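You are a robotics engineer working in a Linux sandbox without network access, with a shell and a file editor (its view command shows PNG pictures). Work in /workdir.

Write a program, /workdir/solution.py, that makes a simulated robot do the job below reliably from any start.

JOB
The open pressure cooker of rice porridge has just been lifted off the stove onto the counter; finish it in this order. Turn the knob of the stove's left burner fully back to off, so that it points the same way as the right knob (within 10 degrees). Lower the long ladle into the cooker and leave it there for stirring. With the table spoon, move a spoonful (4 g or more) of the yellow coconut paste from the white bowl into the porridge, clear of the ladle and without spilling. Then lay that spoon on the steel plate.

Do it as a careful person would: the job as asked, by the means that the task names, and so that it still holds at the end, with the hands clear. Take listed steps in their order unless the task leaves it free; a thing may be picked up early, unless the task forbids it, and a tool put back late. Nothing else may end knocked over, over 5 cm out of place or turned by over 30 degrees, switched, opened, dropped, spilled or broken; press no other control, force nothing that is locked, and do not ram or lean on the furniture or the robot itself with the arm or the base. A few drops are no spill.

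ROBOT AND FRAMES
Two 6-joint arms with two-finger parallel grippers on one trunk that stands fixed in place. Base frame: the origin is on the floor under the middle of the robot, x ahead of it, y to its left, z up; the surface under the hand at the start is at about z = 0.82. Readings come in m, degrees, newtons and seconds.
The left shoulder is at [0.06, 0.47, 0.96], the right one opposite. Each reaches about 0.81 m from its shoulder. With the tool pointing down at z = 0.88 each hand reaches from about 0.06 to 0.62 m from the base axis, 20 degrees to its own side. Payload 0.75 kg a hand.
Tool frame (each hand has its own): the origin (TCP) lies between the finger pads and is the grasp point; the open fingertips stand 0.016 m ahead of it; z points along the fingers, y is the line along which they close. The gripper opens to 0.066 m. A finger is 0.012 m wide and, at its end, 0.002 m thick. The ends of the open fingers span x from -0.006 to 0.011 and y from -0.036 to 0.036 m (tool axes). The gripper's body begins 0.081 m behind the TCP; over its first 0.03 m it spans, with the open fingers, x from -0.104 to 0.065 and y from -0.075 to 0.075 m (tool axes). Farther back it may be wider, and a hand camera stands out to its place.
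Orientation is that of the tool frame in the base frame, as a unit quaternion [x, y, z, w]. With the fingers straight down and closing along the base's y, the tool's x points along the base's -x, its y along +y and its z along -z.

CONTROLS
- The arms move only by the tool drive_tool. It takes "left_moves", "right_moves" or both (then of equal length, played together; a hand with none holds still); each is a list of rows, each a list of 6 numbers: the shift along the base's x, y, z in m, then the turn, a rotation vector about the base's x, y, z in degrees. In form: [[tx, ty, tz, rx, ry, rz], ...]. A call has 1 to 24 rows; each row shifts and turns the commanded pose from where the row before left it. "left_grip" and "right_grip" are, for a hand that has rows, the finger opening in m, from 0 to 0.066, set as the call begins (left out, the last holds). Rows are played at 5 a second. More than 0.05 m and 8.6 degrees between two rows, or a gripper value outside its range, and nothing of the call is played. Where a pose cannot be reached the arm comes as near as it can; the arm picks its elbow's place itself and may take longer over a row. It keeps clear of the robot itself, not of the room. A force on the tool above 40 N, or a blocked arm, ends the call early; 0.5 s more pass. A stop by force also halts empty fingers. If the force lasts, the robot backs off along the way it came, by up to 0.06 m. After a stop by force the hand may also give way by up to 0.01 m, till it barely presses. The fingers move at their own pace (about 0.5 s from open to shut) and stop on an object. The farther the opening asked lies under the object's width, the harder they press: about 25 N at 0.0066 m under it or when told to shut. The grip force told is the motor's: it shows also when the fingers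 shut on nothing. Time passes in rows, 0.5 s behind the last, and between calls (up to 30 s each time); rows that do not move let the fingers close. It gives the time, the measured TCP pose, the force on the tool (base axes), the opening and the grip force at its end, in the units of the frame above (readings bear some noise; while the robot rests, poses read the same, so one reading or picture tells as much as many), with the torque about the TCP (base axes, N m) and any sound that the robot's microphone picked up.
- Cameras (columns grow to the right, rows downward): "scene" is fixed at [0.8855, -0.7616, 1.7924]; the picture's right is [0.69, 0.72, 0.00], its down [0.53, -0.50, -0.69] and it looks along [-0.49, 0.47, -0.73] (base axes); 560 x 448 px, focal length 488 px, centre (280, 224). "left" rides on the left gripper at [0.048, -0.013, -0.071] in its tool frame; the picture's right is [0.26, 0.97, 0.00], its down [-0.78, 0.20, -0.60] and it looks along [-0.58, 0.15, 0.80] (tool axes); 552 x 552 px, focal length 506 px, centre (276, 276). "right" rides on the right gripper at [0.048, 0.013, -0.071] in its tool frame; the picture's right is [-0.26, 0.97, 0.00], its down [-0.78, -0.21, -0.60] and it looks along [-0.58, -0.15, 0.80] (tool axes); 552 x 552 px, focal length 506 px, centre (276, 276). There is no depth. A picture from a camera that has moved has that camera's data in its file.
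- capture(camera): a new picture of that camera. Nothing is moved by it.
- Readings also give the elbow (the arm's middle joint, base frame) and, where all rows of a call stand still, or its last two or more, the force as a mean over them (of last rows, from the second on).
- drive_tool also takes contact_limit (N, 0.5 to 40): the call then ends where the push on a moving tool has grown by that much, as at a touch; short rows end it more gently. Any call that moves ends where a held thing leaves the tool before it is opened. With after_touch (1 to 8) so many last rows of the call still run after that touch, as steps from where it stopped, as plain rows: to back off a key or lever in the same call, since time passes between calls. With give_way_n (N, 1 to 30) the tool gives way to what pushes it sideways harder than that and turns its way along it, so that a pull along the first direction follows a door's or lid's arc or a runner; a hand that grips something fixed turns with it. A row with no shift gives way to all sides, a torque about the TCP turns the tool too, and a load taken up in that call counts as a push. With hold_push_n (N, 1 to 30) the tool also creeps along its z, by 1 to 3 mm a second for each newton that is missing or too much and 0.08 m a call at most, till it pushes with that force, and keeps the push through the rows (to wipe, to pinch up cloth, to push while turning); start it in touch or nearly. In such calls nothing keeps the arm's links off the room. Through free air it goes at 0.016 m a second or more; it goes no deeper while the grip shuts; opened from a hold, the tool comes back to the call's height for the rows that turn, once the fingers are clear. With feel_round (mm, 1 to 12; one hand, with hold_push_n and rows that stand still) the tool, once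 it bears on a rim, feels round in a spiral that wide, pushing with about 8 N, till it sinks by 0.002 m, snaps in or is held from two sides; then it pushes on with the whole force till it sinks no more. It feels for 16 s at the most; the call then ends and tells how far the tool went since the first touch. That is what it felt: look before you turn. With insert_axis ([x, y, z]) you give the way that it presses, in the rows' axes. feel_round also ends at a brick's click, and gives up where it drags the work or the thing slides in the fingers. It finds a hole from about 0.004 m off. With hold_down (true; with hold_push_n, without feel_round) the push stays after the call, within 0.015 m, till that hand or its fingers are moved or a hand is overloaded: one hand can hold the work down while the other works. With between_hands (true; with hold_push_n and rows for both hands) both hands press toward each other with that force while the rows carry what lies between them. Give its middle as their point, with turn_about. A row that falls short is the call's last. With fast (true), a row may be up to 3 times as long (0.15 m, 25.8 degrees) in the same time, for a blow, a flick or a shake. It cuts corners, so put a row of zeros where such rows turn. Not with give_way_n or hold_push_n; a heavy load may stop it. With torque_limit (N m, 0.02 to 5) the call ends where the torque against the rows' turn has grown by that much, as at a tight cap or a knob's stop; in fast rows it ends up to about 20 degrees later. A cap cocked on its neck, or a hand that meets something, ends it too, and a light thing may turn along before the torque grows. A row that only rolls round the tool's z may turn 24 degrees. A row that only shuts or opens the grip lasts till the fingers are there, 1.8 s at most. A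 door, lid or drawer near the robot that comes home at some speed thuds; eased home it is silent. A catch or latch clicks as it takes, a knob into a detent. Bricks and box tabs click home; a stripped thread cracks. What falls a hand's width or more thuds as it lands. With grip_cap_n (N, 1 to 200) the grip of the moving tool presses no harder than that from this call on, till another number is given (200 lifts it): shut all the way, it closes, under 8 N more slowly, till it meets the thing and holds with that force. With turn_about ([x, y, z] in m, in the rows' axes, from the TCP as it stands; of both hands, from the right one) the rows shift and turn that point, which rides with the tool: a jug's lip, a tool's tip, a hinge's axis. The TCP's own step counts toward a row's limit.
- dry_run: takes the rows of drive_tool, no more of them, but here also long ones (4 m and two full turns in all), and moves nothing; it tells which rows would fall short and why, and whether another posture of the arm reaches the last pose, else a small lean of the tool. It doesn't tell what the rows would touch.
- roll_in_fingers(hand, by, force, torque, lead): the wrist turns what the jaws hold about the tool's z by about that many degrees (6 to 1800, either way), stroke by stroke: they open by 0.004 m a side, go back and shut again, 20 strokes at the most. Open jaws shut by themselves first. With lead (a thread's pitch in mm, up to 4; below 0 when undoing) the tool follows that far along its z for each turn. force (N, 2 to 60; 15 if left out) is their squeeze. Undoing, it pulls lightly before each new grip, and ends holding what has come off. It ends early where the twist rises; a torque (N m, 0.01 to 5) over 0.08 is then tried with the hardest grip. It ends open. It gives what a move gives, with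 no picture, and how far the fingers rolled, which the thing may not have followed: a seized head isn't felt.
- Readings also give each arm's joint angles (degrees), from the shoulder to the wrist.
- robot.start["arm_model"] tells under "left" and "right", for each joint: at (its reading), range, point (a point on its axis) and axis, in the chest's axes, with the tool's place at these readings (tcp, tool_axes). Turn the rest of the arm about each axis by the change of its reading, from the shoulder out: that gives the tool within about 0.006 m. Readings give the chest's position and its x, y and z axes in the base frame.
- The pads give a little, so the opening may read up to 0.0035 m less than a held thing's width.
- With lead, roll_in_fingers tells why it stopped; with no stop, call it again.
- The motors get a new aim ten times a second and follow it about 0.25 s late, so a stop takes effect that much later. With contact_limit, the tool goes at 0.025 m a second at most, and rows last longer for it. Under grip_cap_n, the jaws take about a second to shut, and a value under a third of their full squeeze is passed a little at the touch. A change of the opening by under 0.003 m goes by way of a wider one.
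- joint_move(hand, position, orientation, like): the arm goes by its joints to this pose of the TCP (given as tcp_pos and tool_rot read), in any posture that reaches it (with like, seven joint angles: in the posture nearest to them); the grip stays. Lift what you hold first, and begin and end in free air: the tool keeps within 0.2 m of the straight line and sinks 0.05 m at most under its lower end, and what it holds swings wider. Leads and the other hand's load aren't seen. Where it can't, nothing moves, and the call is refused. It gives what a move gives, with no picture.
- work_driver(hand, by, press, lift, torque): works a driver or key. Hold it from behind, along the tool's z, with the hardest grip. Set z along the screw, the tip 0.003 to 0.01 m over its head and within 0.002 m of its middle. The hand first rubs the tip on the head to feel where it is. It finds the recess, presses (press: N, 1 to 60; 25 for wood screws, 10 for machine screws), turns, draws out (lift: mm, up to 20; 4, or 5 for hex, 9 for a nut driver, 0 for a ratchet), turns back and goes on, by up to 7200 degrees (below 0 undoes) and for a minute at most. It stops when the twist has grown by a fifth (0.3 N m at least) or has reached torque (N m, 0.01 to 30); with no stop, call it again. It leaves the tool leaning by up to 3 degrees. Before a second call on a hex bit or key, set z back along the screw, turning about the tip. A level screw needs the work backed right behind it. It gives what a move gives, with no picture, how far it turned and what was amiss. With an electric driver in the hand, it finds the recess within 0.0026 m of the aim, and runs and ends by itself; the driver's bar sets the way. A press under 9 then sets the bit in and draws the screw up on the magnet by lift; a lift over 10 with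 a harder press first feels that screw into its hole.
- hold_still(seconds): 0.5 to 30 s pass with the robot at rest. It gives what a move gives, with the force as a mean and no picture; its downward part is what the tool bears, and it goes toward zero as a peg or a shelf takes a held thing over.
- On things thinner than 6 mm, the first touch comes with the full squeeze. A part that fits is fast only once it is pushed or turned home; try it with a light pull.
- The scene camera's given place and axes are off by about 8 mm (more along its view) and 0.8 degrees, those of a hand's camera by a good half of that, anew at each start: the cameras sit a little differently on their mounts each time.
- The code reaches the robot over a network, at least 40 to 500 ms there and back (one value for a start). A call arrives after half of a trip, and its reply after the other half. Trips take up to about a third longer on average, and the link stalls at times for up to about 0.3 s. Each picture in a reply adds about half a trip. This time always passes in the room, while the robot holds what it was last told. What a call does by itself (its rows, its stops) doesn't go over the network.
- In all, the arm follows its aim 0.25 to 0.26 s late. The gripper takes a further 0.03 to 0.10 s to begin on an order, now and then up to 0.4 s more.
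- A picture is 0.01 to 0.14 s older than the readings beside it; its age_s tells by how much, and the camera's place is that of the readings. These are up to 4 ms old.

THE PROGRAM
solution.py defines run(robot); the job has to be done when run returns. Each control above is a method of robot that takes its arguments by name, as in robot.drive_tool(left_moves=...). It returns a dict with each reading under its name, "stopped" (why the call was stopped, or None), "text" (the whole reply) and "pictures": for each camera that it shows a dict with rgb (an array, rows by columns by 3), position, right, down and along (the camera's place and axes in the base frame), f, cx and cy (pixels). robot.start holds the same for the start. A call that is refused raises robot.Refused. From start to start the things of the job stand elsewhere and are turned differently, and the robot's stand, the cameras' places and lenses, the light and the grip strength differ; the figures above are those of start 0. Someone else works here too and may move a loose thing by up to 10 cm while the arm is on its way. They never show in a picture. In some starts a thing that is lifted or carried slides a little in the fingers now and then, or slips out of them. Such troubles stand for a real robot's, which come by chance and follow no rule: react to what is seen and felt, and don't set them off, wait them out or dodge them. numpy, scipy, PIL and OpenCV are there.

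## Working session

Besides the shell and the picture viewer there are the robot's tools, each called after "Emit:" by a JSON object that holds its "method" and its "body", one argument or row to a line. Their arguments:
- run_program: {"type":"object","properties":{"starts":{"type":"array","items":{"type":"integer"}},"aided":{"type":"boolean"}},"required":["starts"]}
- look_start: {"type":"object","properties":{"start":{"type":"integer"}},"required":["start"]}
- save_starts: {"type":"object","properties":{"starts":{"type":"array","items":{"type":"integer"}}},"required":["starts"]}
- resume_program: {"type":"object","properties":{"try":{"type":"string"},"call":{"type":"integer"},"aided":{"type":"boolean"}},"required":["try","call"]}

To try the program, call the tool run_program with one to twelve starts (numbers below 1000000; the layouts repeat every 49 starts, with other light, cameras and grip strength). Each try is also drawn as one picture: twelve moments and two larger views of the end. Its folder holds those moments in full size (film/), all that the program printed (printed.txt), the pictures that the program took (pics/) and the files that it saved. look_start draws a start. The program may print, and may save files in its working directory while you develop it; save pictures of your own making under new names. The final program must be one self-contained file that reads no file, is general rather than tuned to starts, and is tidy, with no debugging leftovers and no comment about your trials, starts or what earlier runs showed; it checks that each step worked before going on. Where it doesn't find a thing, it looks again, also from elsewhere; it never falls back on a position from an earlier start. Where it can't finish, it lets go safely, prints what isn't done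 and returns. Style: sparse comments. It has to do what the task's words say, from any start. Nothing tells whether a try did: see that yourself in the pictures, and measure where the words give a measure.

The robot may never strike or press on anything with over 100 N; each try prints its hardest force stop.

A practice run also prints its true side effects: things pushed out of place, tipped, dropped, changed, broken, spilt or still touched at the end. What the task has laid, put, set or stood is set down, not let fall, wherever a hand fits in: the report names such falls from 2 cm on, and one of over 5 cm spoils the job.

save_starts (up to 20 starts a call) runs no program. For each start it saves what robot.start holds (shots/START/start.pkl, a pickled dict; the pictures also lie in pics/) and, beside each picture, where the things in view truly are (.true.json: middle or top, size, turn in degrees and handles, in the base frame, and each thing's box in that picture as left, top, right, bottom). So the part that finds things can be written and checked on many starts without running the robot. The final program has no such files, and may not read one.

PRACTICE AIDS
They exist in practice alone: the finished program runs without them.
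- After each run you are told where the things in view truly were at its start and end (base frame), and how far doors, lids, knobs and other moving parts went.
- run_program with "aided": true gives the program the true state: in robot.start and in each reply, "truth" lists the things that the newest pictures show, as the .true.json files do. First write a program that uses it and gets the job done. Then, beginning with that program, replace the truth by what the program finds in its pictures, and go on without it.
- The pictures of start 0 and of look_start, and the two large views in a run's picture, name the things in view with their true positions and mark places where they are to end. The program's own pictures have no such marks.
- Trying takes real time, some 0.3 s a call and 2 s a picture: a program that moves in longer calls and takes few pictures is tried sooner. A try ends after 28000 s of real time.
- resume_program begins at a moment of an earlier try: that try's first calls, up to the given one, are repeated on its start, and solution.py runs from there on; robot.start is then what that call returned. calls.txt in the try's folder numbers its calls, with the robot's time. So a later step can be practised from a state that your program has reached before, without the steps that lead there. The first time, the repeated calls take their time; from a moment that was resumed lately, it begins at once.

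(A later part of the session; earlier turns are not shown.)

Emit:
{"method": "run_program", "body": {
  "starts": [139,188,142]
}}

```text
start 139: the program ran to its end; ended at 142 s after 84 calls; force stops 0; side effects: none; picture: runs/069_start139/film.png
truly, at the start (base frame, m): left burner knob middle [0.666, 0.07, 0.873], turned to 90.0 degrees (shut 0.0, open 180.0); ladle middle [0.298, -0.347, 0.825], turned -89.0 degrees; pressure cooker middle [0.461, -0.062, 0.89], turned -90.0 degrees; spoon middle [0.25, 0.154, 0.829], turned -94.0 degrees; white bowl of coconut paste middle [0.468, 0.146, 0.85], turned 91.0 degrees; steel plate top [0.323, 0.405, 0.821], turned 23.0 degrees; steel plate middle [0.323, 0.405, 0.83], turned 23.0 degrees
truly, at the end (base frame, m): left burner knob middle [0.666, 0.07, 0.873], turned to -0.0 degrees (shut 0.0, open 180.0); ladle middle [0.511, -0.128, 0.928], turned -108.0 degrees; pressure cooker middle [0.461, -0.062, 0.89], turned -91.0 degrees; spoon middle [0.324, 0.406, 0.836], turned -70.0 degrees; white bowl of coconut paste middle [0.47, 0.144, 0.85], turned 91.0 degrees; steel plate top [0.323, 0.405, 0.821], turned 22.0 degrees; steel plate middle [0.323, 0.405, 0.83], turned 22.0 degrees; steel bowl middle [0.585, 0.56, 0.845], turned -90.0 degrees
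truly, parts that move: left burner knob turns from 0 (shut) to 180 (open) degrees: 90 at the start, -0 to 90 on the way, -0 at the end; lighter button slides from 0 (shut) to 14 (open) mm: -0 at the start, -0 to -0 on the way, -0 at the end; right burner knob turns from 0 (shut) to 180 (open) degrees: 0 at the start, 0 to 0 on the way, 0 at the end

start 188: the program ran to its end; ended at 165 s after 107 calls; force stops 0; side effects: none; picture: runs/069_start188/film.png
truly, at the start (base frame, m): left burner knob middle [0.666, 0.07, 0.873], turned to 90.0 degrees (shut 0.0, open 180.0); ladle middle [0.298, -0.347, 0.825], turned -89.0 degrees; pressure cooker middle [0.461, -0.062, 0.89], turned -90.0 degrees; spoon middle [0.25, 0.154, 0.829], turned -94.0 degrees; white bowl of coconut paste middle [0.468, 0.146, 0.85], turned 91.0 degrees; steel plate top [0.323, 0.405, 0.821], turned 23.0 degrees; steel plate middle [0.323, 0.405, 0.83], turned 23.0 degrees
truly, at the end (base frame, m): left burner knob middle [0.666, 0.07, 0.873], turned to -0.0 degrees (shut 0.0, open 180.0); ladle middle [0.511, -0.124, 0.926], turned -109.0 degrees; pressure cooker middle [0.461, -0.062, 0.89], turned -90.0 degrees; spoon middle [0.321, 0.405, 0.835], turned -69.0 degrees; white bowl of coconut paste middle [0.471, 0.143, 0.85], turned 92.0 degrees; steel plate top [0.323, 0.405, 0.821], turned 22.0 degrees; steel plate middle [0.323, 0.405, 0.83], turned 22.0 degrees; steel bowl middle [0.585, 0.56, 0.845], turned -90.0 degrees
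truly, parts that move: left burner knob turns from 0 (shut) to 180 (open) degrees: 90 at the start, -0 to 90 on the way, -0 at the end; lighter button slides from 0 (shut) to 14 (open) mm: -0 at the start, -0 to -0 on the way, -0 at the end; right burner knob turns from 0 (shut) to 180 (open) degrees: 0 at the start, 0 to 0 on the way, 0 at the end

start 142: the program ran to its end; ended at 122 s after 82 calls; force stops 0; side effects: none; picture: runs/069_start142/film.png
truly, at the start (base frame, m): left burner knob middle [0.666, 0.02, 0.873], turned to 90.0 degrees (shut 0.0, open 180.0); ladle middle [0.298, -0.397, 0.825], turned -89.0 degrees; pressure cooker middle [0.432, -0.177, 0.89], turned 0.0 degrees; spoon middle [0.256, 0.085, 0.829], turned -100.0 degrees; white bowl of coconut paste middle [0.445, 0.108, 0.85], turned 179.0 degrees; steel plate top [0.332, 0.339, 0.821], turned 92.0 degrees; steel plate middle [0.332, 0.339, 0.83], turned 92.0 degrees
truly, at the end (base frame, m): left burner knob middle [0.666, 0.02, 0.873], turned to -0.0 degrees (shut 0.0, open 180.0); ladle middle [0.405, -0.165, 0.928], turned -130.0 degrees; pressure cooker middle [0.432, -0.177, 0.89], turned 0.0 degrees; spoon middle [0.334, 0.341, 0.837], turned -69.0 degrees; white bowl of coconut paste middle [0.448, 0.105, 0.85], turned 180.0 degrees; steel plate top [0.332, 0.339, 0.821], turned 93.0 degrees; steel plate middle [0.332, 0.339, 0.83], turned 93.0 degrees; steel bowl middle [0.585, 0.51, 0.845], turned -90.0 degrees
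truly, parts that move: left burner knob turns from 0 (shut) to 180 (open) degrees: 90 at the start, -0 to 90 on the way, -0 at the end; lighter button slides from 0 (shut) to 14 (open) mm: -0 at the start, -0 to -0 on the way, -0 at the end; right burner knob turns from 0 (shut) to 180 (open) degrees: 0 at the start, 0 to 0 on the way, 0 at the end
```

View /workdir/runs/069_start139/film.png

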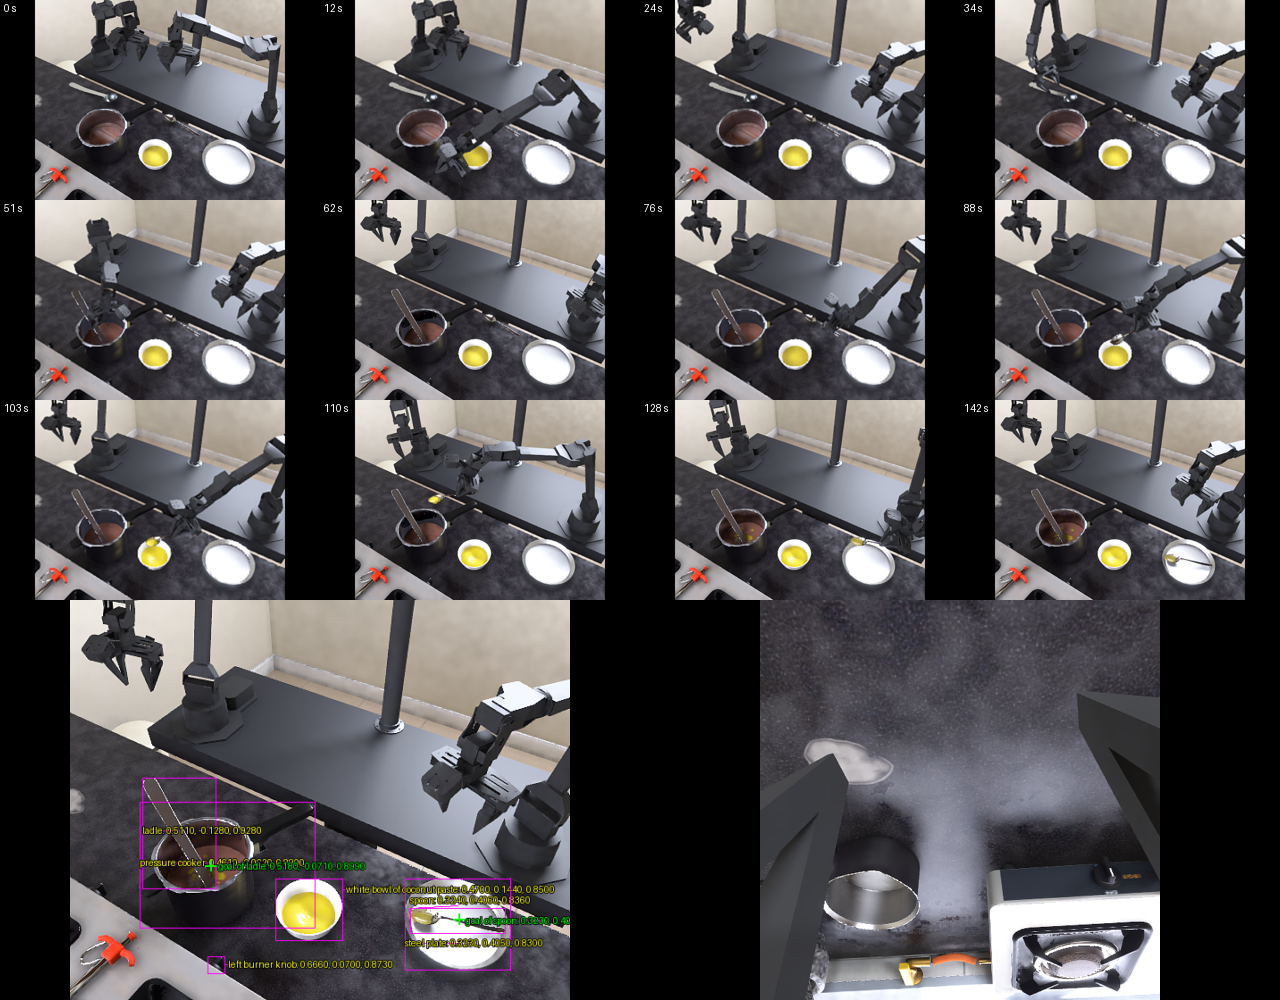

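```bash
cd /workdir; cp solution.py dev/clean_069.py; cat runs/069_start*/printed.txt; cat dev/t64.py; python dev/t64.py 069
```

```text
# t64.py prefix: for clean runs, loaded spoon / cooker after tipping / end scene
import sys,glob,cv2,os,numpy as np
rows=[]
for g in sys.argv[1:]:
  for d in sorted(glob.glob(f'/workdir/runs/{g}*')):
    R=sorted(glob.glob(d+'/pics/*_right.png')); end=cv2.imread(sorted(glob.glob(d+'/film/*.png'))[-1])
    a=cv2.imread(R[-3])[::-1,::-1]; b=cv2.imread(R[-1])[::-1,::-1]
    a=cv2.resize(a[136:416,136:416],(150,150),interpolation=cv2.INTER_AREA); b=cv2.resize(b[126:426,126:426],(150,150),interpolation=cv2.INTER_AREA)
    e=cv2.resize(end[70:330,260:570],(180,150),interpolation=cv2.INTER_AREA)
    im=np.hstack([a,b,e]).copy(); cv2.putText(im,d.split('start')[-1],(2,14),0,.55,(255,255,0),2); rows.append(im)
while len(rows)%3: rows.append(0*rows[0])
cv2.imwrite('/workdir/dev/m0.png',np.vstack([np.hstack(rows[i:i+3]) for i in range(0,len(rows),3)]))
```

View /workdir/dev/m0.png

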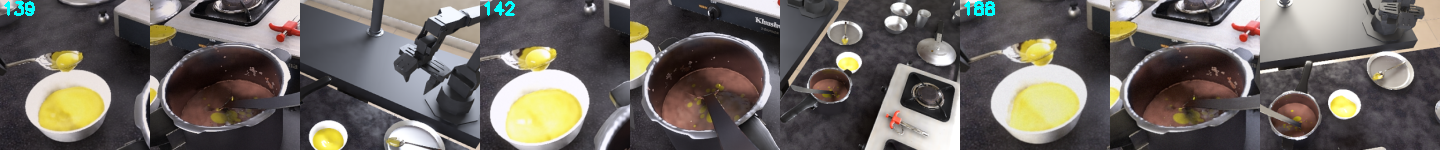

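```bash
cd /workdir; cat src/7_pick.py src/8_steps.py
```

```text
    # ---- finding things

    def sight(self, arm, view, name, near=None):
        doubt = arm.sighting_doubt(view.pose @ [0, 0, 0.25]) + np.diag(spread(0, 0, 6) ** 2)
        for vessel in {'bowl', 'cooker'} & set(arm.places):
            view.hide_hull(arm.places[vessel] + ring(RIM_RADIUS[vessel] + 0.005), 0)
        if near:
            # From close by and behind, the place along the handle hardly shows.
            doubt[:3], doubt[:, :3] = 0, 0
            doubt[:3, :3] = near.R @ np.diag([1.0, 8, 5]) ** 2 @ near.R.T * MM ** 2
            shifts = np.array(list(itertools.product([0], (0, -4, 4, -8, 8), (0, -4, 4)))) * MM
            return best_fit(view, name, [near @ Pose(shift) for shift in shifts], doubt, whole=False)
        return best_fit(view, name, search(view, SHAPES[name], COUNTER, range(0, 360, 3), 5, least=0.6), doubt)

    def find_utensil(self, arm, name):
        """How a utensil lies (a ladle that has fallen may be upturned) and where."""
        names = UPRIGHT if name in UPRIGHT and arm.in_hand else [name]
        along = -90 if arm is self.left else 90
        for heading, spot in itertools.product((along, along / 3), self.lay_at[arm.side] + LOOK_AT[arm.side]):
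            for again in (False, True):
                view = arm.watch(np.r_[spot, COUNTER], 0.33 if name == 'spoon' else 0.4, 68, heading)
                if view:
                    arm.survey(view, 'cooker', 'bowl', 'plate')
                pose = view and soundest(self.sight(arm, view, name) for name in names)
                if not pose:
                    break
                if again or len(names) == 1 or pose.share > 0.85:
                    return pose.name, resting(name, pose)
                spot = pose.p[:2]
        raise Trouble(f'the {name} is not to be seen')

    def find_vessel(self, arm, name, distance=0.33):
        """Look at a vessel where it was last seen, then round about. Gives the view."""
        self.use(arm)
        spots = [(arm.places[name][:2], distance + back) for back in (0, 0.1)] if name in arm.places else []
        ahead = SHOULDER[arm.side][1] / 2
        spots += [((0.42, y), 0.42) for y in sorted(np.arange(-0.3, 0.7, 0.2), key=lambda y: abs(y - ahead))]
        for spot, distance in spots:
            view = arm.watch(np.r_[spot, HEIGHT[name]], distance, 50)
            if view and arm.survey(view, name):
                return view
        raise Trouble(f'the {name} is not to be seen')

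    def approach(self, arm, name, plan):
        """Bring the utensil to where a plan for a vessel begins, following the vessel if it has been moved."""
        for _ in range(5):
            before, way = arm.places[name], plan(self.use(arm).in_hand)[1]
            if way is None or arm.route(way[0]) is None:
                self.park(self.other(arm))
            self.use(arm).travel(self.planned(plan(arm.in_hand), name)[0])
            overseen = self.oversee(name)
            if not arm.survey(arm.look(), name) and not overseen:
                self.find_vessel(self.other(arm), name, 0.38)
            if norm(self.use(arm).places[name] - before) < 0.015:
                return self.planned(plan(arm.in_hand), name)
        raise Trouble(f'the {name} does not stay in its place')

    # ---- taking and putting down

    def best_grasp(self, arm, thing, options):
        """Of the options (liking, grasp), the best at this place: tool poses from the grasp outward."""
        tools = [(liking, standing(thing @ hold, thing.p[2])) for liking, hold in options]
        return arm.best_way([(liking, [tool + out * back for back in (0, 0.025, 0.048, 0.09)])
                             for liking, tool in tools for out in (UP, -tool.R[:, 2])], gap=0.045)[1]

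    def take(self, arm, name, thing, way):
        """Close in with a look at each stage, pinch the handle and lift. Gives where it lies if that has changed."""
        way = [thing.inverse @ tool for tool in way]
        x = (way[0] @ TIP)[0]
        half, height = (np.interp(x, PROFILE[name][:, 0], column) for column in PROFILE[name].T[1:])
        pinched, slack = np.array([x, 0, height]), 0.018
        for near in (False, True):
            if near:
                arm.travel(thing @ way[3], grip=OPEN)
                arm.move(thing @ way[1], step=0.02)
            # The dome of an upturned ladle keeps its outline only from above.
            if name == 'upturned ladle' and near:
                slack = 0.036
                break
            view = arm.look() if near else arm.watch(thing @ [NECK[name] - 0.03, 0, 0],
                                                     *((0.28, 72) if name == 'upturned ladle' else (0.21, 50)),
                                                     bearing(thing.R @ way[0].R[:, 1]) - 90)
            seen = view and self.sight(arm, view, name, near and thing)
            if not seen:
                # If it is found from above at the same place once more, only glare hides it from here.
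                if view and norm(thing.p - self.lost_at) > 0.015:
                    self.lost_at = thing.p
                    arm.move(arm.tool + UP * 0.05 * near)
                    return None
                slack += 0.006
                continue
            rests = lying(seen.p, seen.heading, 0, thing.roll) if near else resting(name, seen)
            if norm(seen.p - thing.p) > 0.025 or norm(rests.to(thing)[3:]) > 10 * DEG:
                arm.move(arm.tool + UP * 0.05 * near)
                return None if near else rests
            thing = Pose(seen @ pinched, rests.R) @ Pose(-pinched)
        goal = thing @ way[0]
        arm.move(goal + UP * 0.011, step=0.012, grip=2 * half + slack)
        arm.settle(goal + UP * 0.011)
        arm.touch(goal)
        arm.set_grip(0)
        lies = arm.tool.inverse @ (thing + UP * (arm.tool.p - standing(goal, thing.p[2], 2 * half).p)[2])
        if -0.0016 < arm.gap - 2 * half < 0.003:
            arm.held = name
            arm.in_hand = arm.as_taken = lies + [0, -(lies @ pinched)[1], 0]
        else:
            arm.set_grip(2 * half + 0.022)
        arm.move(arm.tool + UP * 0.01, thing @ way[2], step=0.015)
        return None

    def grasps(self, name):
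        return self.spoon_grasps() if name == 'spoon' else self.ladle_grasps(name)

    def pick_up(self, arm, name):
        thing = None
        for _ in range(9):
            if thing is None:
                name, thing = self.find_utensil(self.use(arm), name)
            self.lay_at[arm.side] = [thing.p[:2]]
            way = self.best_grasp(arm, thing, self.grasps(name))
            thing = self.take(arm, name, thing, way) if way else self.shift(arm, name, thing)
            if arm.held:
                return
        raise Trouble(f'the {name} cannot be picked up')

    def free_places(self, arm, name):
        """Places on the counter where a utensil lies clear of everything, those first where it is easy to take."""
        side, edge = np.sign(SHOULDER[arm.side][1]), self.left.places['knob'][0] - 0.455
        ys = (0.1, 0.04, 0.16, -0.02) if name == 'spoon' else (0.42, 0.5, 0.34)
        for heading, y, x in itertools.product((-95, -50, -140, 0, 45, 180), ys, (0.075, 0.05, 0.11)):
            pose = lying((edge + x, side * y, COUNTER), heading * side)
            points = balls(name, pose)[:, :3]
            if room_left(points, arm.places, arm.handle).min() > 0.03 and points[:, 0].min() > edge + 0.01:
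                yield pose

    def shift(self, arm, name, thing):
        """Take a utensil with either hand and lay it where it can be taken for use. Gives where it lies, if known."""
        middle, uses = -0.02 if name == 'spoon' else 0.01, self.grasps(name)
        choices = itertools.product((0, 0.015, -0.02, -0.04), (80, 68, 95, 52), (0, 180), (0, 22, -22))
        holds = [(-0.1 * abs(dip - 75) - 150 * abs(x) - 3 * bool(flip) - 0.4 * abs(lean),
                  lying((middle + x, 0, 0), flip) @ grasp(0, dip, lean))
                 for x, dip, flip, lean in choices if x >= 0 or not lean]
        for mover in (arm, self.other(arm)):
            self.park(self.other(mover))
            usable = [hold for hold in holds if self.best_grasp(self.use(mover), thing, [hold])]
            for place in self.free_places(arm, name) if usable else ():
                rated = [(liking + mover.rate([place @ hold + UP * z for z in (0, 0.07)]), hold)
                         for liking, hold in usable]
                way = self.best_grasp(mover, thing, rated)
                if way and self.best_grasp(arm, place, uses):
                    seen = self.take(mover, name, thing, way)
                    if mover.held:
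                        self.put_down(mover, place)
                        seen, self.lay_at[arm.side] = place, [place.p[:2]]
                    self.park(self.other(arm))
                    self.use(arm)
                    return seen
        raise Trouble(f'the {name} lies where no hand can get at it')

    def put_down(self, arm, place):
        goal = place @ arm.in_hand.inverse
        arm.travel(goal + UP * 0.06)
        arm.move(goal + UP * 0.012, step=0.015)
        arm.lower(goal)
        self.release(arm)

    def release(self, arm):
        arm.held = None
        arm.set_grip(arm.gap + 0.022)
        arm.move(arm.tool + UP * 0.02, arm.tool + UP * 0.045 - arm.tool.R[:, 2] * 0.025, step=0.015)

    def withdraw(self):
        """Lay down whatever is still held, and take both hands clear."""
        for arm in (self.left, self.right):
            for place in self.free_places(arm, arm.held) if arm.held else ():
                way = [place @ arm.in_hand.inverse + UP * up for up in (0, 0.06)]
                if self.use(arm).rate(way, but='counter') > -np.inf and arm.route(way[1]):
                    self.put_down(arm, place)
                    break
            self.park(arm)

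    def persist(self, step):
        """Carry a step out, beginning it anew with empty hands when it goes wrong."""
        for attempt in range(ATTEMPTS):
            try:
                if attempt:
                    self.withdraw()
                return step()
            except Trouble as why:
                if attempt == ATTEMPTS - 1:
                    raise
                print(f'Trying again: {why}.')

    # ---- the ladle

    def leaning(self, cooker, heading, out=0.045, height=0.857, pitch=49, roll=0):
        """The ladle with its cup on the cooker's floor by the wall and its handle on the rim, or on its way there."""
        return lying(np.r_[cooker[:2], height] + toward(heading) * out, heading, pitch, roll) @ Pose(-CUP)

    def ladle_way(self, in_hand):
        """Rolled a little to one side, the ladle can be lowered farther from the shoulder."""
        arm, ways = self.right, []
        for heading, roll in itertools.product(range(-10, 101, 10), (0, 12, -12, 24, -24)):
            way = [self.leaning(arm.places['cooker'], heading, *stage, roll=roll) @ in_hand.inverse
                   for stage in ((0, 1.03, 15), (0.022, 0.955, 33), (0.04, 0.885, 49), ())]
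            ways.append((-0.15 * abs(heading - 48) - 0.3 * abs(roll), way))
        return arm.best_way(ways, but='cooker')

    def ladle_grasps(self, name):
        options = []
        for x, dip, lean in itertools.product((12, -4, 28), (48, 54, 60, 68, 76), (0, -10, 10, -18, 18)):
            hold = grasp(x * MM, dip, lean)
            merit = self.ladle_way(hold.inverse @ UPRIGHT[name])[0]
            options.append((merit - 0.15 * abs(x - 16) - 0.1 * abs(dip - 52) - 0.5 * abs(lean), hold))
        return options

    def ladle_leans(self):
        """Look for the ladle's handle standing out of the cooker, and note where it is."""
        self.park(self.right)
        for arm in (self.left, self.right):
            view = self.find_vessel(arm, 'cooker', 0.38)
            cooker = arm.places['cooker']
            view.hide_hull(np.vstack([cooker + ring(0.085) - UP * 0.085, cooker + ring(0.085) - UP * 0.14]), 0)
            doubt = np.diag(spread([8, 8, 4], 3) ** 2)
            guesses = [self.leaning(cooker, self.ladle_heading + swing) for swing in range(-45, 46, 3)]
            ladle = soundest(best_fit(view, name, [guess @ UPRIGHT[name].inverse for guess in guesses], doubt, False)
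                             for name in {'ladle', self.ladle_lay})
            if ladle:
                self.ladle_heading = ladle.heading
                self.in_cooker = balls(ladle.name, ladle - cooker) + [0, 0, 0, 0.015]
                return True
        return False

    def put_ladle(self):
        arm = self.right
        if arm.in_hand and self.ladle_leans():
            return
        self.park(self.left)
        self.oversee('cooker')
        self.find_vessel(arm, 'cooker')
        self.pick_up(arm, 'ladle')
        self.ladle_lay = arm.held
        way = self.approach(arm, 'cooker', lambda in_hand: self.ladle_way(in_hand @ UPRIGHT[arm.held]))
        self.ladle_heading = (way[3] @ arm.in_hand).heading
        if arm.move(*way[1:3], step=0.018) or norm(arm.tool.p - way[2].p) > 0.014:
            arm.move(*way[1::-1], step=0.018)
            raise Trouble('the ladle does not go into the cooker')
        arm.lower(way[3])
        self.release(arm)
        if not self.ladle_leans():
            raise Trouble('the ladle is not seen in the cooker')
        self.park(arm)

    # ---- the spoon

    def spoon_at(self, in_hand, point, heading, pitch=0, roll=0):
        """Tool pose that has the middle of the spoon's bowl at a point."""
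        return lying(point, heading, pitch, roll) @ Pose(-SCOOP) @ in_hand.inverse

    def scooping_way(self, in_hand, deeper=0, aside=0):
        """From above the bowl, two strokes through the paste and out again with the spoon level."""
        arm, ways = self.left, []
        # Each step: mm ahead of the bowl's middle, mm above its rim, and the spoon's dip.
        stroke = [(-24, 1, 44), (-24, -24 - deeper, 44), (-14, -26 - deeper, 41), (0, -28 - deeper, 37),
                  (11, -28 - deeper, 35)]
        steps = [(-10, 71, 20), (-20, 26, 40), *stroke, (9, -4, 29), *stroke,
                 (11, -20, 29), (11, -9, 20), (9, 9, 10), (5, 40, 4)]
        for swing in (0, -15, 15, -30, 30, -45, 45, -60):
            heading = bearing(arm.places['bowl'] - SHOULDER['left']) + swing
            bowl = lying(arm.places['bowl'], heading)
            way = [self.spoon_at(in_hand, bowl @ np.multiply([ahead, aside, up], MM), heading, pitch)
                   for ahead, up, pitch in steps]
            ways.append((-0.05 * abs(swing + 5), way))
        return arm.best_way(ways, but='bowl')

    def tipping_way(self, in_hand):
        """Roll the spoon over with its load above the porridge, to one side of the ladle."""
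        arm, ways = self.left, []
        spot = arm.places['cooker'] + toward(self.ladle_heading + 100) * 0.05
        for swing, pitch, side, short in itertools.product((0, -12, 12, -24), (10, 0, -10), (1, -1), (0, 0.02, 0.04)):
            heading = bearing(spot - SHOULDER['left']) + swing
            way = [self.spoon_at(in_hand, spot + UP * 0.038 - toward(heading) * (0.01 + short * max(1 - roll / 50, 0)),
                                 heading, pitch, side * roll) for roll in (0, 25, 50, 80, 115)]
            ways.append((-0.1 * abs(swing) - 0.15 * abs(pitch - 5) - 150 * short,
                         [way[0] + UP * 0.03 - way[0].R[:, 2] * 0.05] + way))
        return arm.best_way(ways)

    def laying_way(self, in_hand):
        arm, ways = self.left, []
        for heading in range(-110, 111, 20):
            spoon = lying(np.r_[arm.places['plate'][:2], COUNTER + 0.007] - toward(heading) * 0.005, heading, 4)
            ways.append((-0.03 * abs(heading + 60), [spoon @ in_hand.inverse + UP * up for up in (0.12, 0.06, 0)]))
        return arm.best_way(ways, but='plate')

    def spoon_grasps(self):
        options = []
        for x, dip in itertools.product((-19, -23), (48, 52, 56, 61, 66)):
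            hold = grasp(x * MM, dip)
            merit = self.scooping_way(hold.inverse)[0] + self.tipping_way(hold.inverse)[0]
            options.append((merit - 0.4 * abs(x + 19) - 0.3 * abs(dip - 48), hold))
        return options

    def scoop(self):
        """Take paste onto the spoon, going deeper till the other hand's camera sees enough. Gives the grams."""
        arm = self.left
        for deeper, aside in ((2.5, 0), (5, 8), (7, -8)):
            way = self.approach(arm, 'bowl', lambda in_hand: self.scooping_way(in_hand, deeper, aside))
            arm.move(*way[1:3], step=0.015)
            arm.settle(way[2])
            arm.move(*way[3:], step=0.008)
            arm.move(way[-1] + UP * 0.035, step=0.02)
            arm.look()
            spoon = arm.tool @ arm.in_hand - arm.places['bowl']
            watcher, grams = self.use(self.right), 0
            for distance in (0.28, 0.36):
                view = watcher.watch(watcher.places['bowl'] + spoon @ SCOOP * 0.6, distance, 50)
                if view and watcher.survey(view, 'bowl'):
                    grams = lump_grams(view, spoon + watcher.places['bowl'], watcher.places['bowl'])
                    break
            if grams > SPOONFUL:
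                break
        return grams

    def tip(self):
        """Empty the spoon into the porridge. Gives whether paste shows there."""
        arm = self.left
        self.find_vessel(self.right, 'cooker', 0.38)
        for rest in (4, 12):
            way = self.approach(arm, 'cooker', self.tipping_way)
            arm.move(*way[1:], step=0.02, rest=rest)
            arm.move(*way[::-1])
            view = self.find_vessel(self.right, 'cooker', 0.38)
            view.hide_hull(arm.tool @ arm.in_hand @ (SCOOP + ring(0.04)), 5)
            if flecks(view, self.right.places['cooker'] - UP * 0.09, 0.07) > 20:
                return True
        return False

    def add_paste(self):
        arm = self.left
        for name in ('plate', 'bowl'):
            self.find_vessel(arm, name, 0.3)
            self.oversee(name)
        self.pick_up(arm, 'spoon')
        for _ in range(3):
            grams = self.scoop()
            self.added += grams * self.tip()
            if self.added > SPOONFUL:
                return
        raise Trouble('too little paste has reached the porridge')

    def spoon_on_plate(self):
        view = self.find_vessel(self.left, 'plate', 0.36)
        return flecks(view, self.left.places['plate'] - UP * 0.005, 0.1) > 40

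    def lay_spoon(self):
        arm = self.use(self.left)
        if not arm.held:
            if self.spoon_on_plate():
                return
            self.pick_up(arm, 'spoon')
        self.put_down(arm, self.approach(arm, 'plate', self.laying_way)[-1] @ arm.in_hand)
        if not self.spoon_on_plate():
            raise Trouble('the spoon is not seen on the plate')
```

Emit:
{"method": "run_program", "body": {
  "starts": [490,491,492,493,495,496,497,499,500,501,505,506]
}}

```text
start 490: the program ran to its end; ended at 194 s after 120 calls; force stops 1, the hardest at 40 N; side effects: none; picture: runs/070_start490/film.png
truly, at the start (base frame, m): left burner knob middle [0.666, -0.03, 0.873], turned to 90.0 degrees (shut 0.0, open 180.0); ladle middle [0.322, -0.579, 0.825], turned -87.0 degrees; pressure cooker middle [0.506, -0.277, 0.89], turned 6.0 degrees; spoon middle [0.281, 0.014, 0.829], turned -73.0 degrees; white bowl of coconut paste middle [0.492, 0.043, 0.85], turned 138.0 degrees; steel plate top [0.358, 0.412, 0.821], turned 6.0 degrees; steel plate middle [0.358, 0.412, 0.83], turned 6.0 degrees; steel bowl middle [0.585, 0.46, 0.845], turned -90.0 degrees; steel bowl middle [0.58, 0.605, 0.845], turned -90.0 degrees
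truly, at the end (base frame, m): left burner knob middle [0.666, -0.03, 0.873], turned to -0.0 degrees (shut 0.0, open 180.0); ladle middle [0.475, -0.265, 0.927], turned -127.0 degrees; pressure cooker middle [0.506, -0.277, 0.89], turned 6.0 degrees; spoon middle [0.36, 0.423, 0.839], turned -71.0 degrees; white bowl of coconut paste middle [0.492, 0.043, 0.85], turned 138.0 degrees; steel plate top [0.358, 0.412, 0.821], turned 6.0 degrees; steel plate middle [0.358, 0.412, 0.83], turned 6.0 degrees; steel bowl middle [0.585, 0.46, 0.845], turned -90.0 degrees
truly, parts that move: left burner knob turns from 0 (shut) to 180 (open) degrees: 90 at the start, -0 to 90 on the way, -0 at the end; lighter button slides from 0 (shut) to 14 (open) mm: -0 at the start, -0 to -0 on the way, -0 at the end; right burner knob turns from 0 (shut) to 180 (open) degrees: 0 at the start, 0 to 0 on the way, 0 at the end
Trying again: the spoon has slipped from the fingers.

start 491: the program ran to its end; ended at 206 s after 122 calls; force stops 1, the hardest at 40 N; side effects: none; picture: runs/070_start491/film.png
truly, at the start (base frame, m): left burner knob middle [0.666, 0.02, 0.873], turned to 90.0 degrees (shut 0.0, open 180.0); ladle middle [0.301, -0.163, 0.825], turned 88.0 degrees; pressure cooker middle [0.476, -0.243, 0.89], turned 5.0 degrees; spoon middle [0.292, 0.101, 0.829], turned 155.0 degrees; white bowl of coconut paste middle [0.488, 0.166, 0.85], turned 96.0 degrees; steel plate top [0.386, 0.447, 0.821], turned -92.0 degrees
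truly, at the end (base frame, m): left burner knob middle [0.666, 0.02, 0.873], turned to -0.0 degrees (shut 0.0, open 180.0); ladle middle [0.442, -0.23, 0.928], turned -131.0 degrees; pressure cooker middle [0.476, -0.243, 0.89], turned 5.0 degrees; spoon middle [0.387, 0.449, 0.837], turned -68.0 degrees; white bowl of coconut paste middle [0.497, 0.159, 0.85], turned 97.0 degrees; steel plate top [0.386, 0.447, 0.821], turned -92.0 degrees; steel plate middle [0.386, 0.447, 0.83], turned -92.0 degrees; steel bowl middle [0.585, 0.51, 0.845], turned -90.0 degrees
truly, parts that move: left burner knob turns from 0 (shut) to 180 (open) degrees: 90 at the start, -0 to 90 on the way, -0 at the end; lighter button slides from 0 (shut) to 14 (open) mm: -0 at the start, -0 to -0 on the way, -0 at the end; right burner knob turns from 0 (shut) to 180 (open) degrees: 0 at the start, 0 to 0 on the way, 0 at the end

start 492: the program ran to its end; ended at 148 s after 90 calls; force stops 0; side effects: none; picture: runs/070_start492/film.png
truly, at the start (base frame, m): left burner knob middle [0.666, 0.02, 0.873], turned to 90.0 degrees (shut 0.0, open 180.0); ladle middle [0.298, -0.397, 0.825], turned -89.0 degrees; pressure cooker middle [0.432, -0.177, 0.89], turned 0.0 degrees; spoon middle [0.305, 0.096, 0.829], turned -168.0 degrees; white bowl of coconut paste middle [0.49, 0.099, 0.85], turned -85.0 degrees; steel plate top [0.336, 0.323, 0.821], turned 160.0 degrees; steel plate middle [0.336, 0.323, 0.83], turned 160.0 degrees
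truly, at the end (base frame, m): left burner knob middle [0.666, 0.02, 0.873], turned to -0.0 degrees (shut 0.0, open 180.0); ladle middle [0.403, -0.164, 0.928], turned -129.0 degrees; pressure cooker middle [0.432, -0.177, 0.89], turned 0.0 degrees; spoon middle [0.336, 0.331, 0.839], turned -70.0 degrees; white bowl of coconut paste middle [0.493, 0.096, 0.85], turned -85.0 degrees; steel plate top [0.336, 0.323, 0.821], turned 160.0 degrees; steel plate middle [0.336, 0.323, 0.83], turned 160.0 degrees
truly, parts that move: left burner knob turns from 0 (shut) to 180 (open) degrees: 90 at the start, -0 to 90 on the way, -0 at the end; lighter button slides from 0 (shut) to 14 (open) mm: -0 at the start, -0 to -0 on the way, -0 at the end; right burner knob turns from 0 (shut) to 180 (open) degrees: 0 at the start, 0 to 0 on the way, 0 at the end

start 493: the program ran to its end; ended at 143 s after 87 calls; force stops 0; side effects: none; picture: runs/070_start493/film.png
truly, at the start (base frame, m): left burner knob middle [0.666, 0.02, 0.873], turned to 90.0 degrees (shut 0.0, open 180.0); ladle middle [0.298, -0.397, 0.825], turned -89.0 degrees; pressure cooker middle [0.432, -0.177, 0.89], turned 0.0 degrees; spoon middle [0.262, 0.089, 0.829], turned 106.0 degrees; white bowl of coconut paste middle [0.494, 0.11, 0.85], turned 173.0 degrees; steel plate top [0.358, 0.332, 0.821], turned 94.0 degrees; steel plate middle [0.358, 0.332, 0.83], turned 94.0 degrees
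truly, at the end (base frame, m): left burner knob middle [0.666, 0.02, 0.873], turned to -0.0 degrees (shut 0.0, open 180.0); ladle middle [0.4, -0.16, 0.928], turned -132.0 degrees; pressure cooker middle [0.432, -0.177, 0.89], turned 0.0 degrees; spoon middle [0.359, 0.333, 0.837], turned -69.0 degrees; white bowl of coconut paste middle [0.499, 0.105, 0.85], turned 173.0 degrees; steel plate top [0.359, 0.331, 0.821], turned 94.0 degrees; steel plate middle [0.359, 0.331, 0.83], turned 94.0 degrees; steel bowl middle [0.585, 0.51, 0.845], turned -90.0 degrees; right burner knob middle [0.666, -0.291, 0.873], turned to 0.0 degrees (shut 0.0, open 180.0)
truly, parts that move: left burner knob turns from 0 (shut) to 180 (open) degrees: 90 at the start, -0 to 90 on the way, -0 at the end; lighter button slides from 0 (shut) to 14 (open) mm: -0 at the start, -0 to -0 on the way, -0 at the end; right burner knob turns from 0 (shut) to 180 (open) degrees: 0 at the start, 0 to 0 on the way, 0 at the end

start 495: the program ran to its end; ended at 155 s after 105 calls; force stops 0; side effects: none; picture: runs/070_start495/film.png
truly, at the start (base frame, m): left burner knob middle [0.666, 0.02, 0.873], turned to 90.0 degrees (shut 0.0, open 180.0); ladle middle [0.298, -0.397, 0.825], turned -89.0 degrees; pressure cooker middle [0.432, -0.177, 0.89], turned 0.0 degrees; spoon middle [0.269, 0.115, 0.829], turned -86.0 degrees; white bowl of coconut paste middle [0.47, 0.13, 0.85], turned -90.0 degrees; steel plate top [0.357, 0.365, 0.821], turned 96.0 degrees; steel plate middle [0.357, 0.365, 0.83], turned 96.0 degrees
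truly, at the end (base frame, m): left burner knob middle [0.666, 0.02, 0.873], turned to -0.0 degrees (shut 0.0, open 180.0); ladle middle [0.398, -0.161, 0.929], turned -132.0 degrees; pressure cooker middle [0.432, -0.177, 0.89], turned 0.0 degrees; spoon middle [0.357, 0.367, 0.838], turned -70.0 degrees; white bowl of coconut paste middle [0.473, 0.128, 0.85], turned -90.0 degrees; steel plate top [0.357, 0.365, 0.821], turned 96.0 degrees; steel plate middle [0.357, 0.365, 0.83], turned 96.0 degrees; steel bowl middle [0.585, 0.51, 0.845], turned -90.0 degrees
truly, parts that move: left burner knob turns from 0 (shut) to 180 (open) degrees: 90 at the start, -0 to 90 on the way, -0 at the end; lighter button slides from 0 (shut) to 14 (open) mm: -0 at the start, -0 to -0 on the way, -0 at the end; right burner knob turns from 0 (shut) to 180 (open) degrees: 0 at the start, 0 to 0 on the way, 0 at the end
Trying again: the ladle has slipped from the fingers.

start 496: the program ran to its end; ended at 128 s after 84 calls; force stops 0; side effects: none; picture: runs/070_start496/film.png
truly, at the start (base frame, m): left burner knob middle [0.666, 0.02, 0.873], turned to 90.0 degrees (shut 0.0, open 180.0); ladle middle [0.298, -0.397, 0.825], turned -89.0 degrees; pressure cooker middle [0.432, -0.177, 0.89], turned 0.0 degrees; spoon middle [0.253, 0.091, 0.829], turned -83.0 degrees; white bowl of coconut paste middle [0.451, 0.116, 0.85], turned 11.0 degrees; steel plate top [0.329, 0.343, 0.821], turned 6.0 degrees; steel tumbler middle [0.56, 0.78, 0.866], turned -90.0 degrees; steel bowl middle [0.58, 0.655, 0.845], turned -90.0 degrees; steel plate middle [0.329, 0.343, 0.83], turned 6.0 degrees
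truly, at the end (base frame, m): left burner knob middle [0.666, 0.02, 0.873], turned to -0.0 degrees (shut 0.0, open 180.0); ladle middle [0.409, -0.17, 0.929], turned -126.0 degrees; pressure cooker middle [0.432, -0.177, 0.89], turned 0.0 degrees; spoon middle [0.326, 0.353, 0.839], turned -69.0 degrees; white bowl of coconut paste middle [0.452, 0.115, 0.85], turned 11.0 degrees; steel plate top [0.329, 0.343, 0.821], turned 6.0 degrees; steel plate middle [0.329, 0.343, 0.83], turned 6.0 degrees; steel bowl middle [0.585, 0.51, 0.845], turned -90.0 degrees
truly, parts that move: left burner knob turns from 0 (shut) to 180 (open) degrees: 90 at the start, -0 to 90 on the way, -0 at the end; lighter button slides from 0 (shut) to 14 (open) mm: -0 at the start, -0 to -0 on the way, -0 at the end; right burner knob turns from 0 (shut) to 180 (open) degrees: 0 at the start, 0 to 0 on the way, 0 at the end; right pot cupboard door turns from 0 (shut) to 108 (open) degrees: 0 at the start, 0 to 0 on the way, 0 at the end

start 497: the program ran to its end; ended at 160 s after 95 calls; force stops 0; side effects: none; picture: runs/070_start497/film.png
truly, at the start (base frame, m): left burner knob middle [0.666, 0.07, 0.873], turned to 90.0 degrees (shut 0.0, open 180.0); ladle middle [0.298, -0.347, 0.825], turned -89.0 degrees; pressure cooker middle [0.432, -0.127, 0.89], turned 0.0 degrees; spoon middle [0.294, 0.171, 0.829], turned -138.0 degrees; white bowl of coconut paste middle [0.477, 0.163, 0.85], turned 89.0 degrees; steel plate top [0.339, 0.447, 0.821], turned 145.0 degrees; steel plate middle [0.339, 0.447, 0.83], turned 145.0 degrees
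truly, at the end (base frame, m): left burner knob middle [0.666, 0.07, 0.873], turned to -0.0 degrees (shut 0.0, open 180.0); ladle middle [0.403, -0.115, 0.929], turned -129.0 degrees; pressure cooker middle [0.432, -0.127, 0.89], turned 0.0 degrees; spoon middle [0.34, 0.448, 0.837], turned -70.0 degrees; white bowl of coconut paste middle [0.477, 0.163, 0.85], turned 89.0 degrees; steel plate top [0.339, 0.447, 0.821], turned 145.0 degrees; steel plate middle [0.339, 0.447, 0.83], turned 145.0 degrees; steel bowl middle [0.585, 0.56, 0.845], turned -90.0 degrees
truly, parts that move: left burner knob turns from 0 (shut) to 180 (open) degrees: 90 at the start, -0 to 90 on the way, -0 at the end; lighter button slides from 0 (shut) to 14 (open) mm: -0 at the start, -0 to -0 on the way, -0 at the end; right burner knob turns from 0 (shut) to 180 (open) degrees: 0 at the start, 0 to 0 on the way, 0 at the end

start 499: the program ran to its end; ended at 135 s after 87 calls; force stops 0; side effects: none; picture: runs/070_start499/film.png
truly, at the start (base frame, m): left burner knob middle [0.666, 0.07, 0.873], turned to 90.0 degrees (shut 0.0, open 180.0); ladle middle [0.298, -0.347, 0.825], turned -89.0 degrees; pressure cooker middle [0.432, -0.127, 0.89], turned 0.0 degrees; spoon middle [0.32, 0.16, 0.829], turned -60.0 degrees; white bowl of coconut paste middle [0.492, 0.221, 0.85], turned 90.0 degrees; steel plate top [0.318, 0.469, 0.821], turned -9.0 degrees; steel plate middle [0.318, 0.469, 0.83], turned -9.0 degrees
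truly, at the end (base frame, m): left burner knob middle [0.666, 0.07, 0.873], turned to -0.0 degrees (shut 0.0, open 180.0); ladle middle [0.4, -0.116, 0.93], turned -131.0 degrees; pressure cooker middle [0.432, -0.127, 0.89], turned 0.0 degrees; spoon middle [0.317, 0.47, 0.836], turned -69.0 degrees; white bowl of coconut paste middle [0.496, 0.219, 0.85], turned 90.0 degrees; steel plate top [0.318, 0.469, 0.821], turned -9.0 degrees; steel plate middle [0.318, 0.469, 0.83], turned -9.0 degrees; steel bowl middle [0.585, 0.56, 0.845], turned -90.0 degrees
truly, parts that move: left burner knob turns from 0 (shut) to 180 (open) degrees: 90 at the start, -0 to 90 on the way, -0 at the end; lighter button slides from 0 (shut) to 14 (open) mm: -0 at the start, -0 to -0 on the way, -0 at the end; right burner knob turns from 0 (shut) to 180 (open) degrees: 0 at the start, 0 to 0 on the way, 0 at the end

start 500: the program ran to its end; ended at 129 s after 84 calls; force stops 0; side effects: none; picture: runs/070_start500/film.png
truly, at the start (base frame, m): left burner knob middle [0.666, 0.02, 0.873], turned to 90.0 degrees (shut 0.0, open 180.0); ladle middle [0.298, -0.397, 0.825], turned -89.0 degrees; pressure cooker middle [0.432, -0.177, 0.89], turned 0.0 degrees; spoon middle [0.289, 0.009, 0.829], turned -91.0 degrees; white bowl of coconut paste middle [0.498, 0.147, 0.85], turned 75.0 degrees; steel plate top [0.327, 0.392, 0.821], turned 31.0 degrees; steel plate middle [0.327, 0.392, 0.83], turned 31.0 degrees
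truly, at the end (base frame, m): left burner knob middle [0.666, 0.02, 0.873], turned to -0.0 degrees (shut 0.0, open 180.0); ladle middle [0.409, -0.166, 0.927], turned -127.0 degrees; pressure cooker middle [0.432, -0.177, 0.89], turned 0.0 degrees; spoon middle [0.324, 0.4, 0.839], turned -70.0 degrees; white bowl of coconut paste middle [0.501, 0.145, 0.85], turned 75.0 degrees; steel plate top [0.327, 0.392, 0.821], turned 31.0 degrees; steel plate middle [0.327, 0.392, 0.83], turned 31.0 degrees; steel bowl middle [0.585, 0.51, 0.845], turned -90.0 degrees
truly, parts that move: left burner knob turns from 0 (shut) to 180 (open) degrees: 90 at the start, -0 to 90 on the way, -0 at the end; lighter button slides from 0 (shut) to 14 (open) mm: -0 at the start, -0 to -0 on the way, -0 at the end; right burner knob turns from 0 (shut) to 180 (open) degrees: 0 at the start, 0 to 0 on the way, 0 at the end

start 501: the program ran to its end; ended at 138 s after 86 calls; force stops 1, the hardest at 40 N; side effects: none; picture: runs/070_start501/film.png
truly, at the start (base frame, m): left burner knob middle [0.666, 0.02, 0.873], turned to 90.0 degrees (shut 0.0, open 180.0); ladle middle [0.298, -0.397, 0.825], turned -89.0 degrees; pressure cooker middle [0.432, -0.177, 0.89], turned 0.0 degrees; spoon middle [0.304, 0.157, 0.829], turned -79.0 degrees; white bowl of coconut paste middle [0.47, 0.13, 0.85], turned -90.0 degrees; steel plate top [0.369, 0.4, 0.821], turned -166.0 degrees; steel plate middle [0.369, 0.4, 0.83], turned -166.0 degrees
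truly, at the end (base frame, m): left burner knob middle [0.666, 0.02, 0.873], turned to -0.0 degrees (shut 0.0, open 180.0); ladle middle [0.403, -0.16, 0.927], turned -132.0 degrees; pressure cooker middle [0.432, -0.177, 0.89], turned 0.0 degrees; spoon middle [0.369, 0.403, 0.838], turned -69.0 degrees; white bowl of coconut paste middle [0.472, 0.128, 0.85], turned -89.0 degrees; steel plate top [0.369, 0.4, 0.821], turned -166.0 degrees; steel plate middle [0.369, 0.4, 0.83], turned -166.0 degrees; steel bowl middle [0.585, 0.51, 0.845], turned -90.0 degrees
truly, parts that move: left burner knob turns from 0 (shut) to 180 (open) degrees: 90 at the start, -0 to 90 on the way, -0 at the end; lighter button slides from 0 (shut) to 14 (open) mm: -0 at the start, -0 to -0 on the way, -0 at the end; right burner knob turns from 0 (shut) to 180 (open) degrees: 0 at the start, 0 to 0 on the way, 0 at the end

start 505: the program ran to its end; ended at 145 s after 85 calls; force stops 0; side effects: none; picture: runs/070_start505/film.png
truly, at the start (base frame, m): left burner knob middle [0.666, 0.02, 0.873], turned to 90.0 degrees (shut 0.0, open 180.0); ladle middle [0.298, -0.397, 0.825], turned -89.0 degrees; pressure cooker middle [0.432, -0.177, 0.89], turned 0.0 degrees; spoon middle [0.323, 0.179, 0.829], turned -112.0 degrees; white bowl of coconut paste middle [0.47, 0.13, 0.85], turned -90.0 degrees; steel plate top [0.323, 0.416, 0.821], turned -83.0 degrees; steel plate middle [0.323, 0.416, 0.83], turned -83.0 degrees
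truly, at the end (base frame, m): left burner knob middle [0.666, 0.02, 0.873], turned to -0.0 degrees (shut 0.0, open 180.0); ladle middle [0.405, -0.163, 0.927], turned -130.0 degrees; pressure cooker middle [0.432, -0.177, 0.89], turned 0.0 degrees; spoon middle [0.324, 0.422, 0.839], turned -69.0 degrees; white bowl of coconut paste middle [0.473, 0.128, 0.85], turned -91.0 degrees; steel plate top [0.323, 0.416, 0.821], turned -83.0 degrees; steel plate middle [0.323, 0.416, 0.83], turned -83.0 degrees; steel bowl middle [0.585, 0.51, 0.845], turned -90.0 degrees
truly, parts that move: left burner knob turns from 0 (shut) to 180 (open) degrees: 90 at the start, -0 to 90 on the way, -0 at the end; lighter button slides from 0 (shut) to 14 (open) mm: -0 at the start, -0 to -0 on the way, -0 at the end; right burner knob turns from 0 (shut) to 180 (open) degrees: 0 at the start, 0 to 0 on the way, 0 at the end

start 506: the program ran to its end; ended at 154 s after 99 calls; force stops 1, the hardest at 40 N; side effects: none; picture: runs/070_start506/film.png
truly, at the start (base frame, m): left burner knob middle [0.666, 0.07, 0.873], turned to 90.0 degrees (shut 0.0, open 180.0); ladle middle [0.298, -0.347, 0.825], turned -89.0 degrees; pressure cooker middle [0.432, -0.127, 0.89], turned 0.0 degrees; spoon middle [0.289, 0.187, 0.829], turned 33.0 degrees; white bowl of coconut paste middle [0.47, 0.18, 0.85], turned -90.0 degrees; steel plate top [0.381, 0.44, 0.821], turned 168.0 degrees
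truly, at the end (base frame, m): left burner knob middle [0.666, 0.07, 0.873], turned to -0.0 degrees (shut 0.0, open 180.0); ladle middle [0.4, -0.111, 0.928], turned -131.0 degrees; pressure cooker middle [0.432, -0.127, 0.89], turned 0.0 degrees; spoon middle [0.381, 0.444, 0.837], turned -71.0 degrees; white bowl of coconut paste middle [0.503, 0.193, 0.85], turned -98.0 degrees; steel plate top [0.381, 0.44, 0.821], turned 168.0 degrees; steel plate middle [0.381, 0.44, 0.83], turned 168.0 degrees; steel bowl middle [0.585, 0.56, 0.845], turned -90.0 degrees
truly, parts that move: left burner knob turns from 0 (shut) to 180 (open) degrees: 90 at the start, -0 to 90 on the way, -0 at the end; lighter button slides from 0 (shut) to 14 (open) mm: -0 at the start, -0 to -0 on the way, -0 at the end; right burner knob turns from 0 (shut) to 180 (open) degrees: 0 at the start, 0 to 0 on the way, 0 at the end; right pot cupboard door turns from 0 (shut) to 108 (open) degrees: 0 at the start, 0 to 0 on the way, 0 at the end; left pot cupboard door turns from 0 (shut) to 108 (open) degrees: 0 at the start, 0 to 0 on the way, 0 at the end
```

```bash
cd /workdir; python dev/t64.py 070; ls runs/070_start506; cat runs/070_start506/calls.txt | cut -c1-170 | head -120
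```

```text
calls.txt
film
film.png
pics
printed.txt
solution.py
1 3.3 s drive_tool
2 3.3 s capture
3 5.4 s drive_tool
4 5.5 s capture
5 9.9 s drive_tool
6 10.7 s drive_tool
7 12.0 s drive_tool
8 12.1 s capture
9 15.7 s drive_tool
10 17.0 s drive_tool
11 17.1 s capture
12 18.3 s drive_tool
13 20.7 s drive_tool
14 20.8 s capture
15 22.9 s drive_tool
16 23.0 s capture
17 25.7 s drive_tool
18 25.8 s capture
19 30.2 s drive_tool
20 30.3 s capture
21 33.9 s drive_tool
22 35.3 s drive_tool
23 35.5 s capture
24 36.8 s drive_tool
25 38.2 s drive_tool
26 39.6 s drive_tool
27 41.0 s drive_tool
28 45.3 s drive_tool
29 45.4 s capture
30 45.6 s capture
31 47.6 s drive_tool
32 49.6 s drive_tool
33 51.5 s drive_tool
34 53.3 s drive_tool
35 55.9 s drive_tool
36 57.9 s drive_tool
37 58.0 s capture
38 60.7 s drive_tool
39 60.8 s capture
40 60.9 s capture
41 62.7 s drive_tool
42 62.7 s capture
43 62.9 s capture
44 65.2 s drive_tool
45 65.3 s capture
46 71.1 s drive_tool
47 71.2 s capture
48 74.2 s drive_tool
49 75.6 s drive_tool
50 75.7 s capture
51 77.0 s drive_tool
52 81.5 s drive_tool
53 81.5 s capture
54 86.9 s drive_tool
55 87.0 s capture
56 90.2 s drive_tool
57 91.6 s drive_tool
58 91.7 s capture
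59 93.0 s drive_tool
60 94.7 s drive_tool
61 96.1 s drive_tool
62 97.5 s drive_tool
63 100.3 s drive_tool
64 100.4 s capture
65 100.6 s capture
66 101.7 s drive_tool
67 101.8 s capture
68 102.0 s capture
69 104.1 s drive_tool
70 104.9 s drive_tool
71 105.7 s drive_tool
72 111.1 s drive_tool
73 115.5 s drive_tool
74 116.7 s drive_tool
75 116.8 s capture
76 119.8 s drive_tool
77 119.9 s capture
78 122.4 s drive_tool
79 122.5 s capture
80 124.4 s drive_tool
81 124.5 s capture
82 124.6 s capture
83 130.3 s drive_tool
84 131.5 s drive_tool
85 136.3 s drive_tool
86 137.1 s drive_tool
87 137.2 s capture
88 139.9 s drive_tool
89 140.0 s capture
90 140.2 s capture
91 141.4 s drive_tool
92 142.8 s drive_tool
93 144.2 s drive_tool
94 146.4 s drive_tool
95 148.2 s drive_tool
96 150.6 s drive_tool
97 150.7 s capture
98 152.2 s drive_tool
99 154.0 s drive_tool
```

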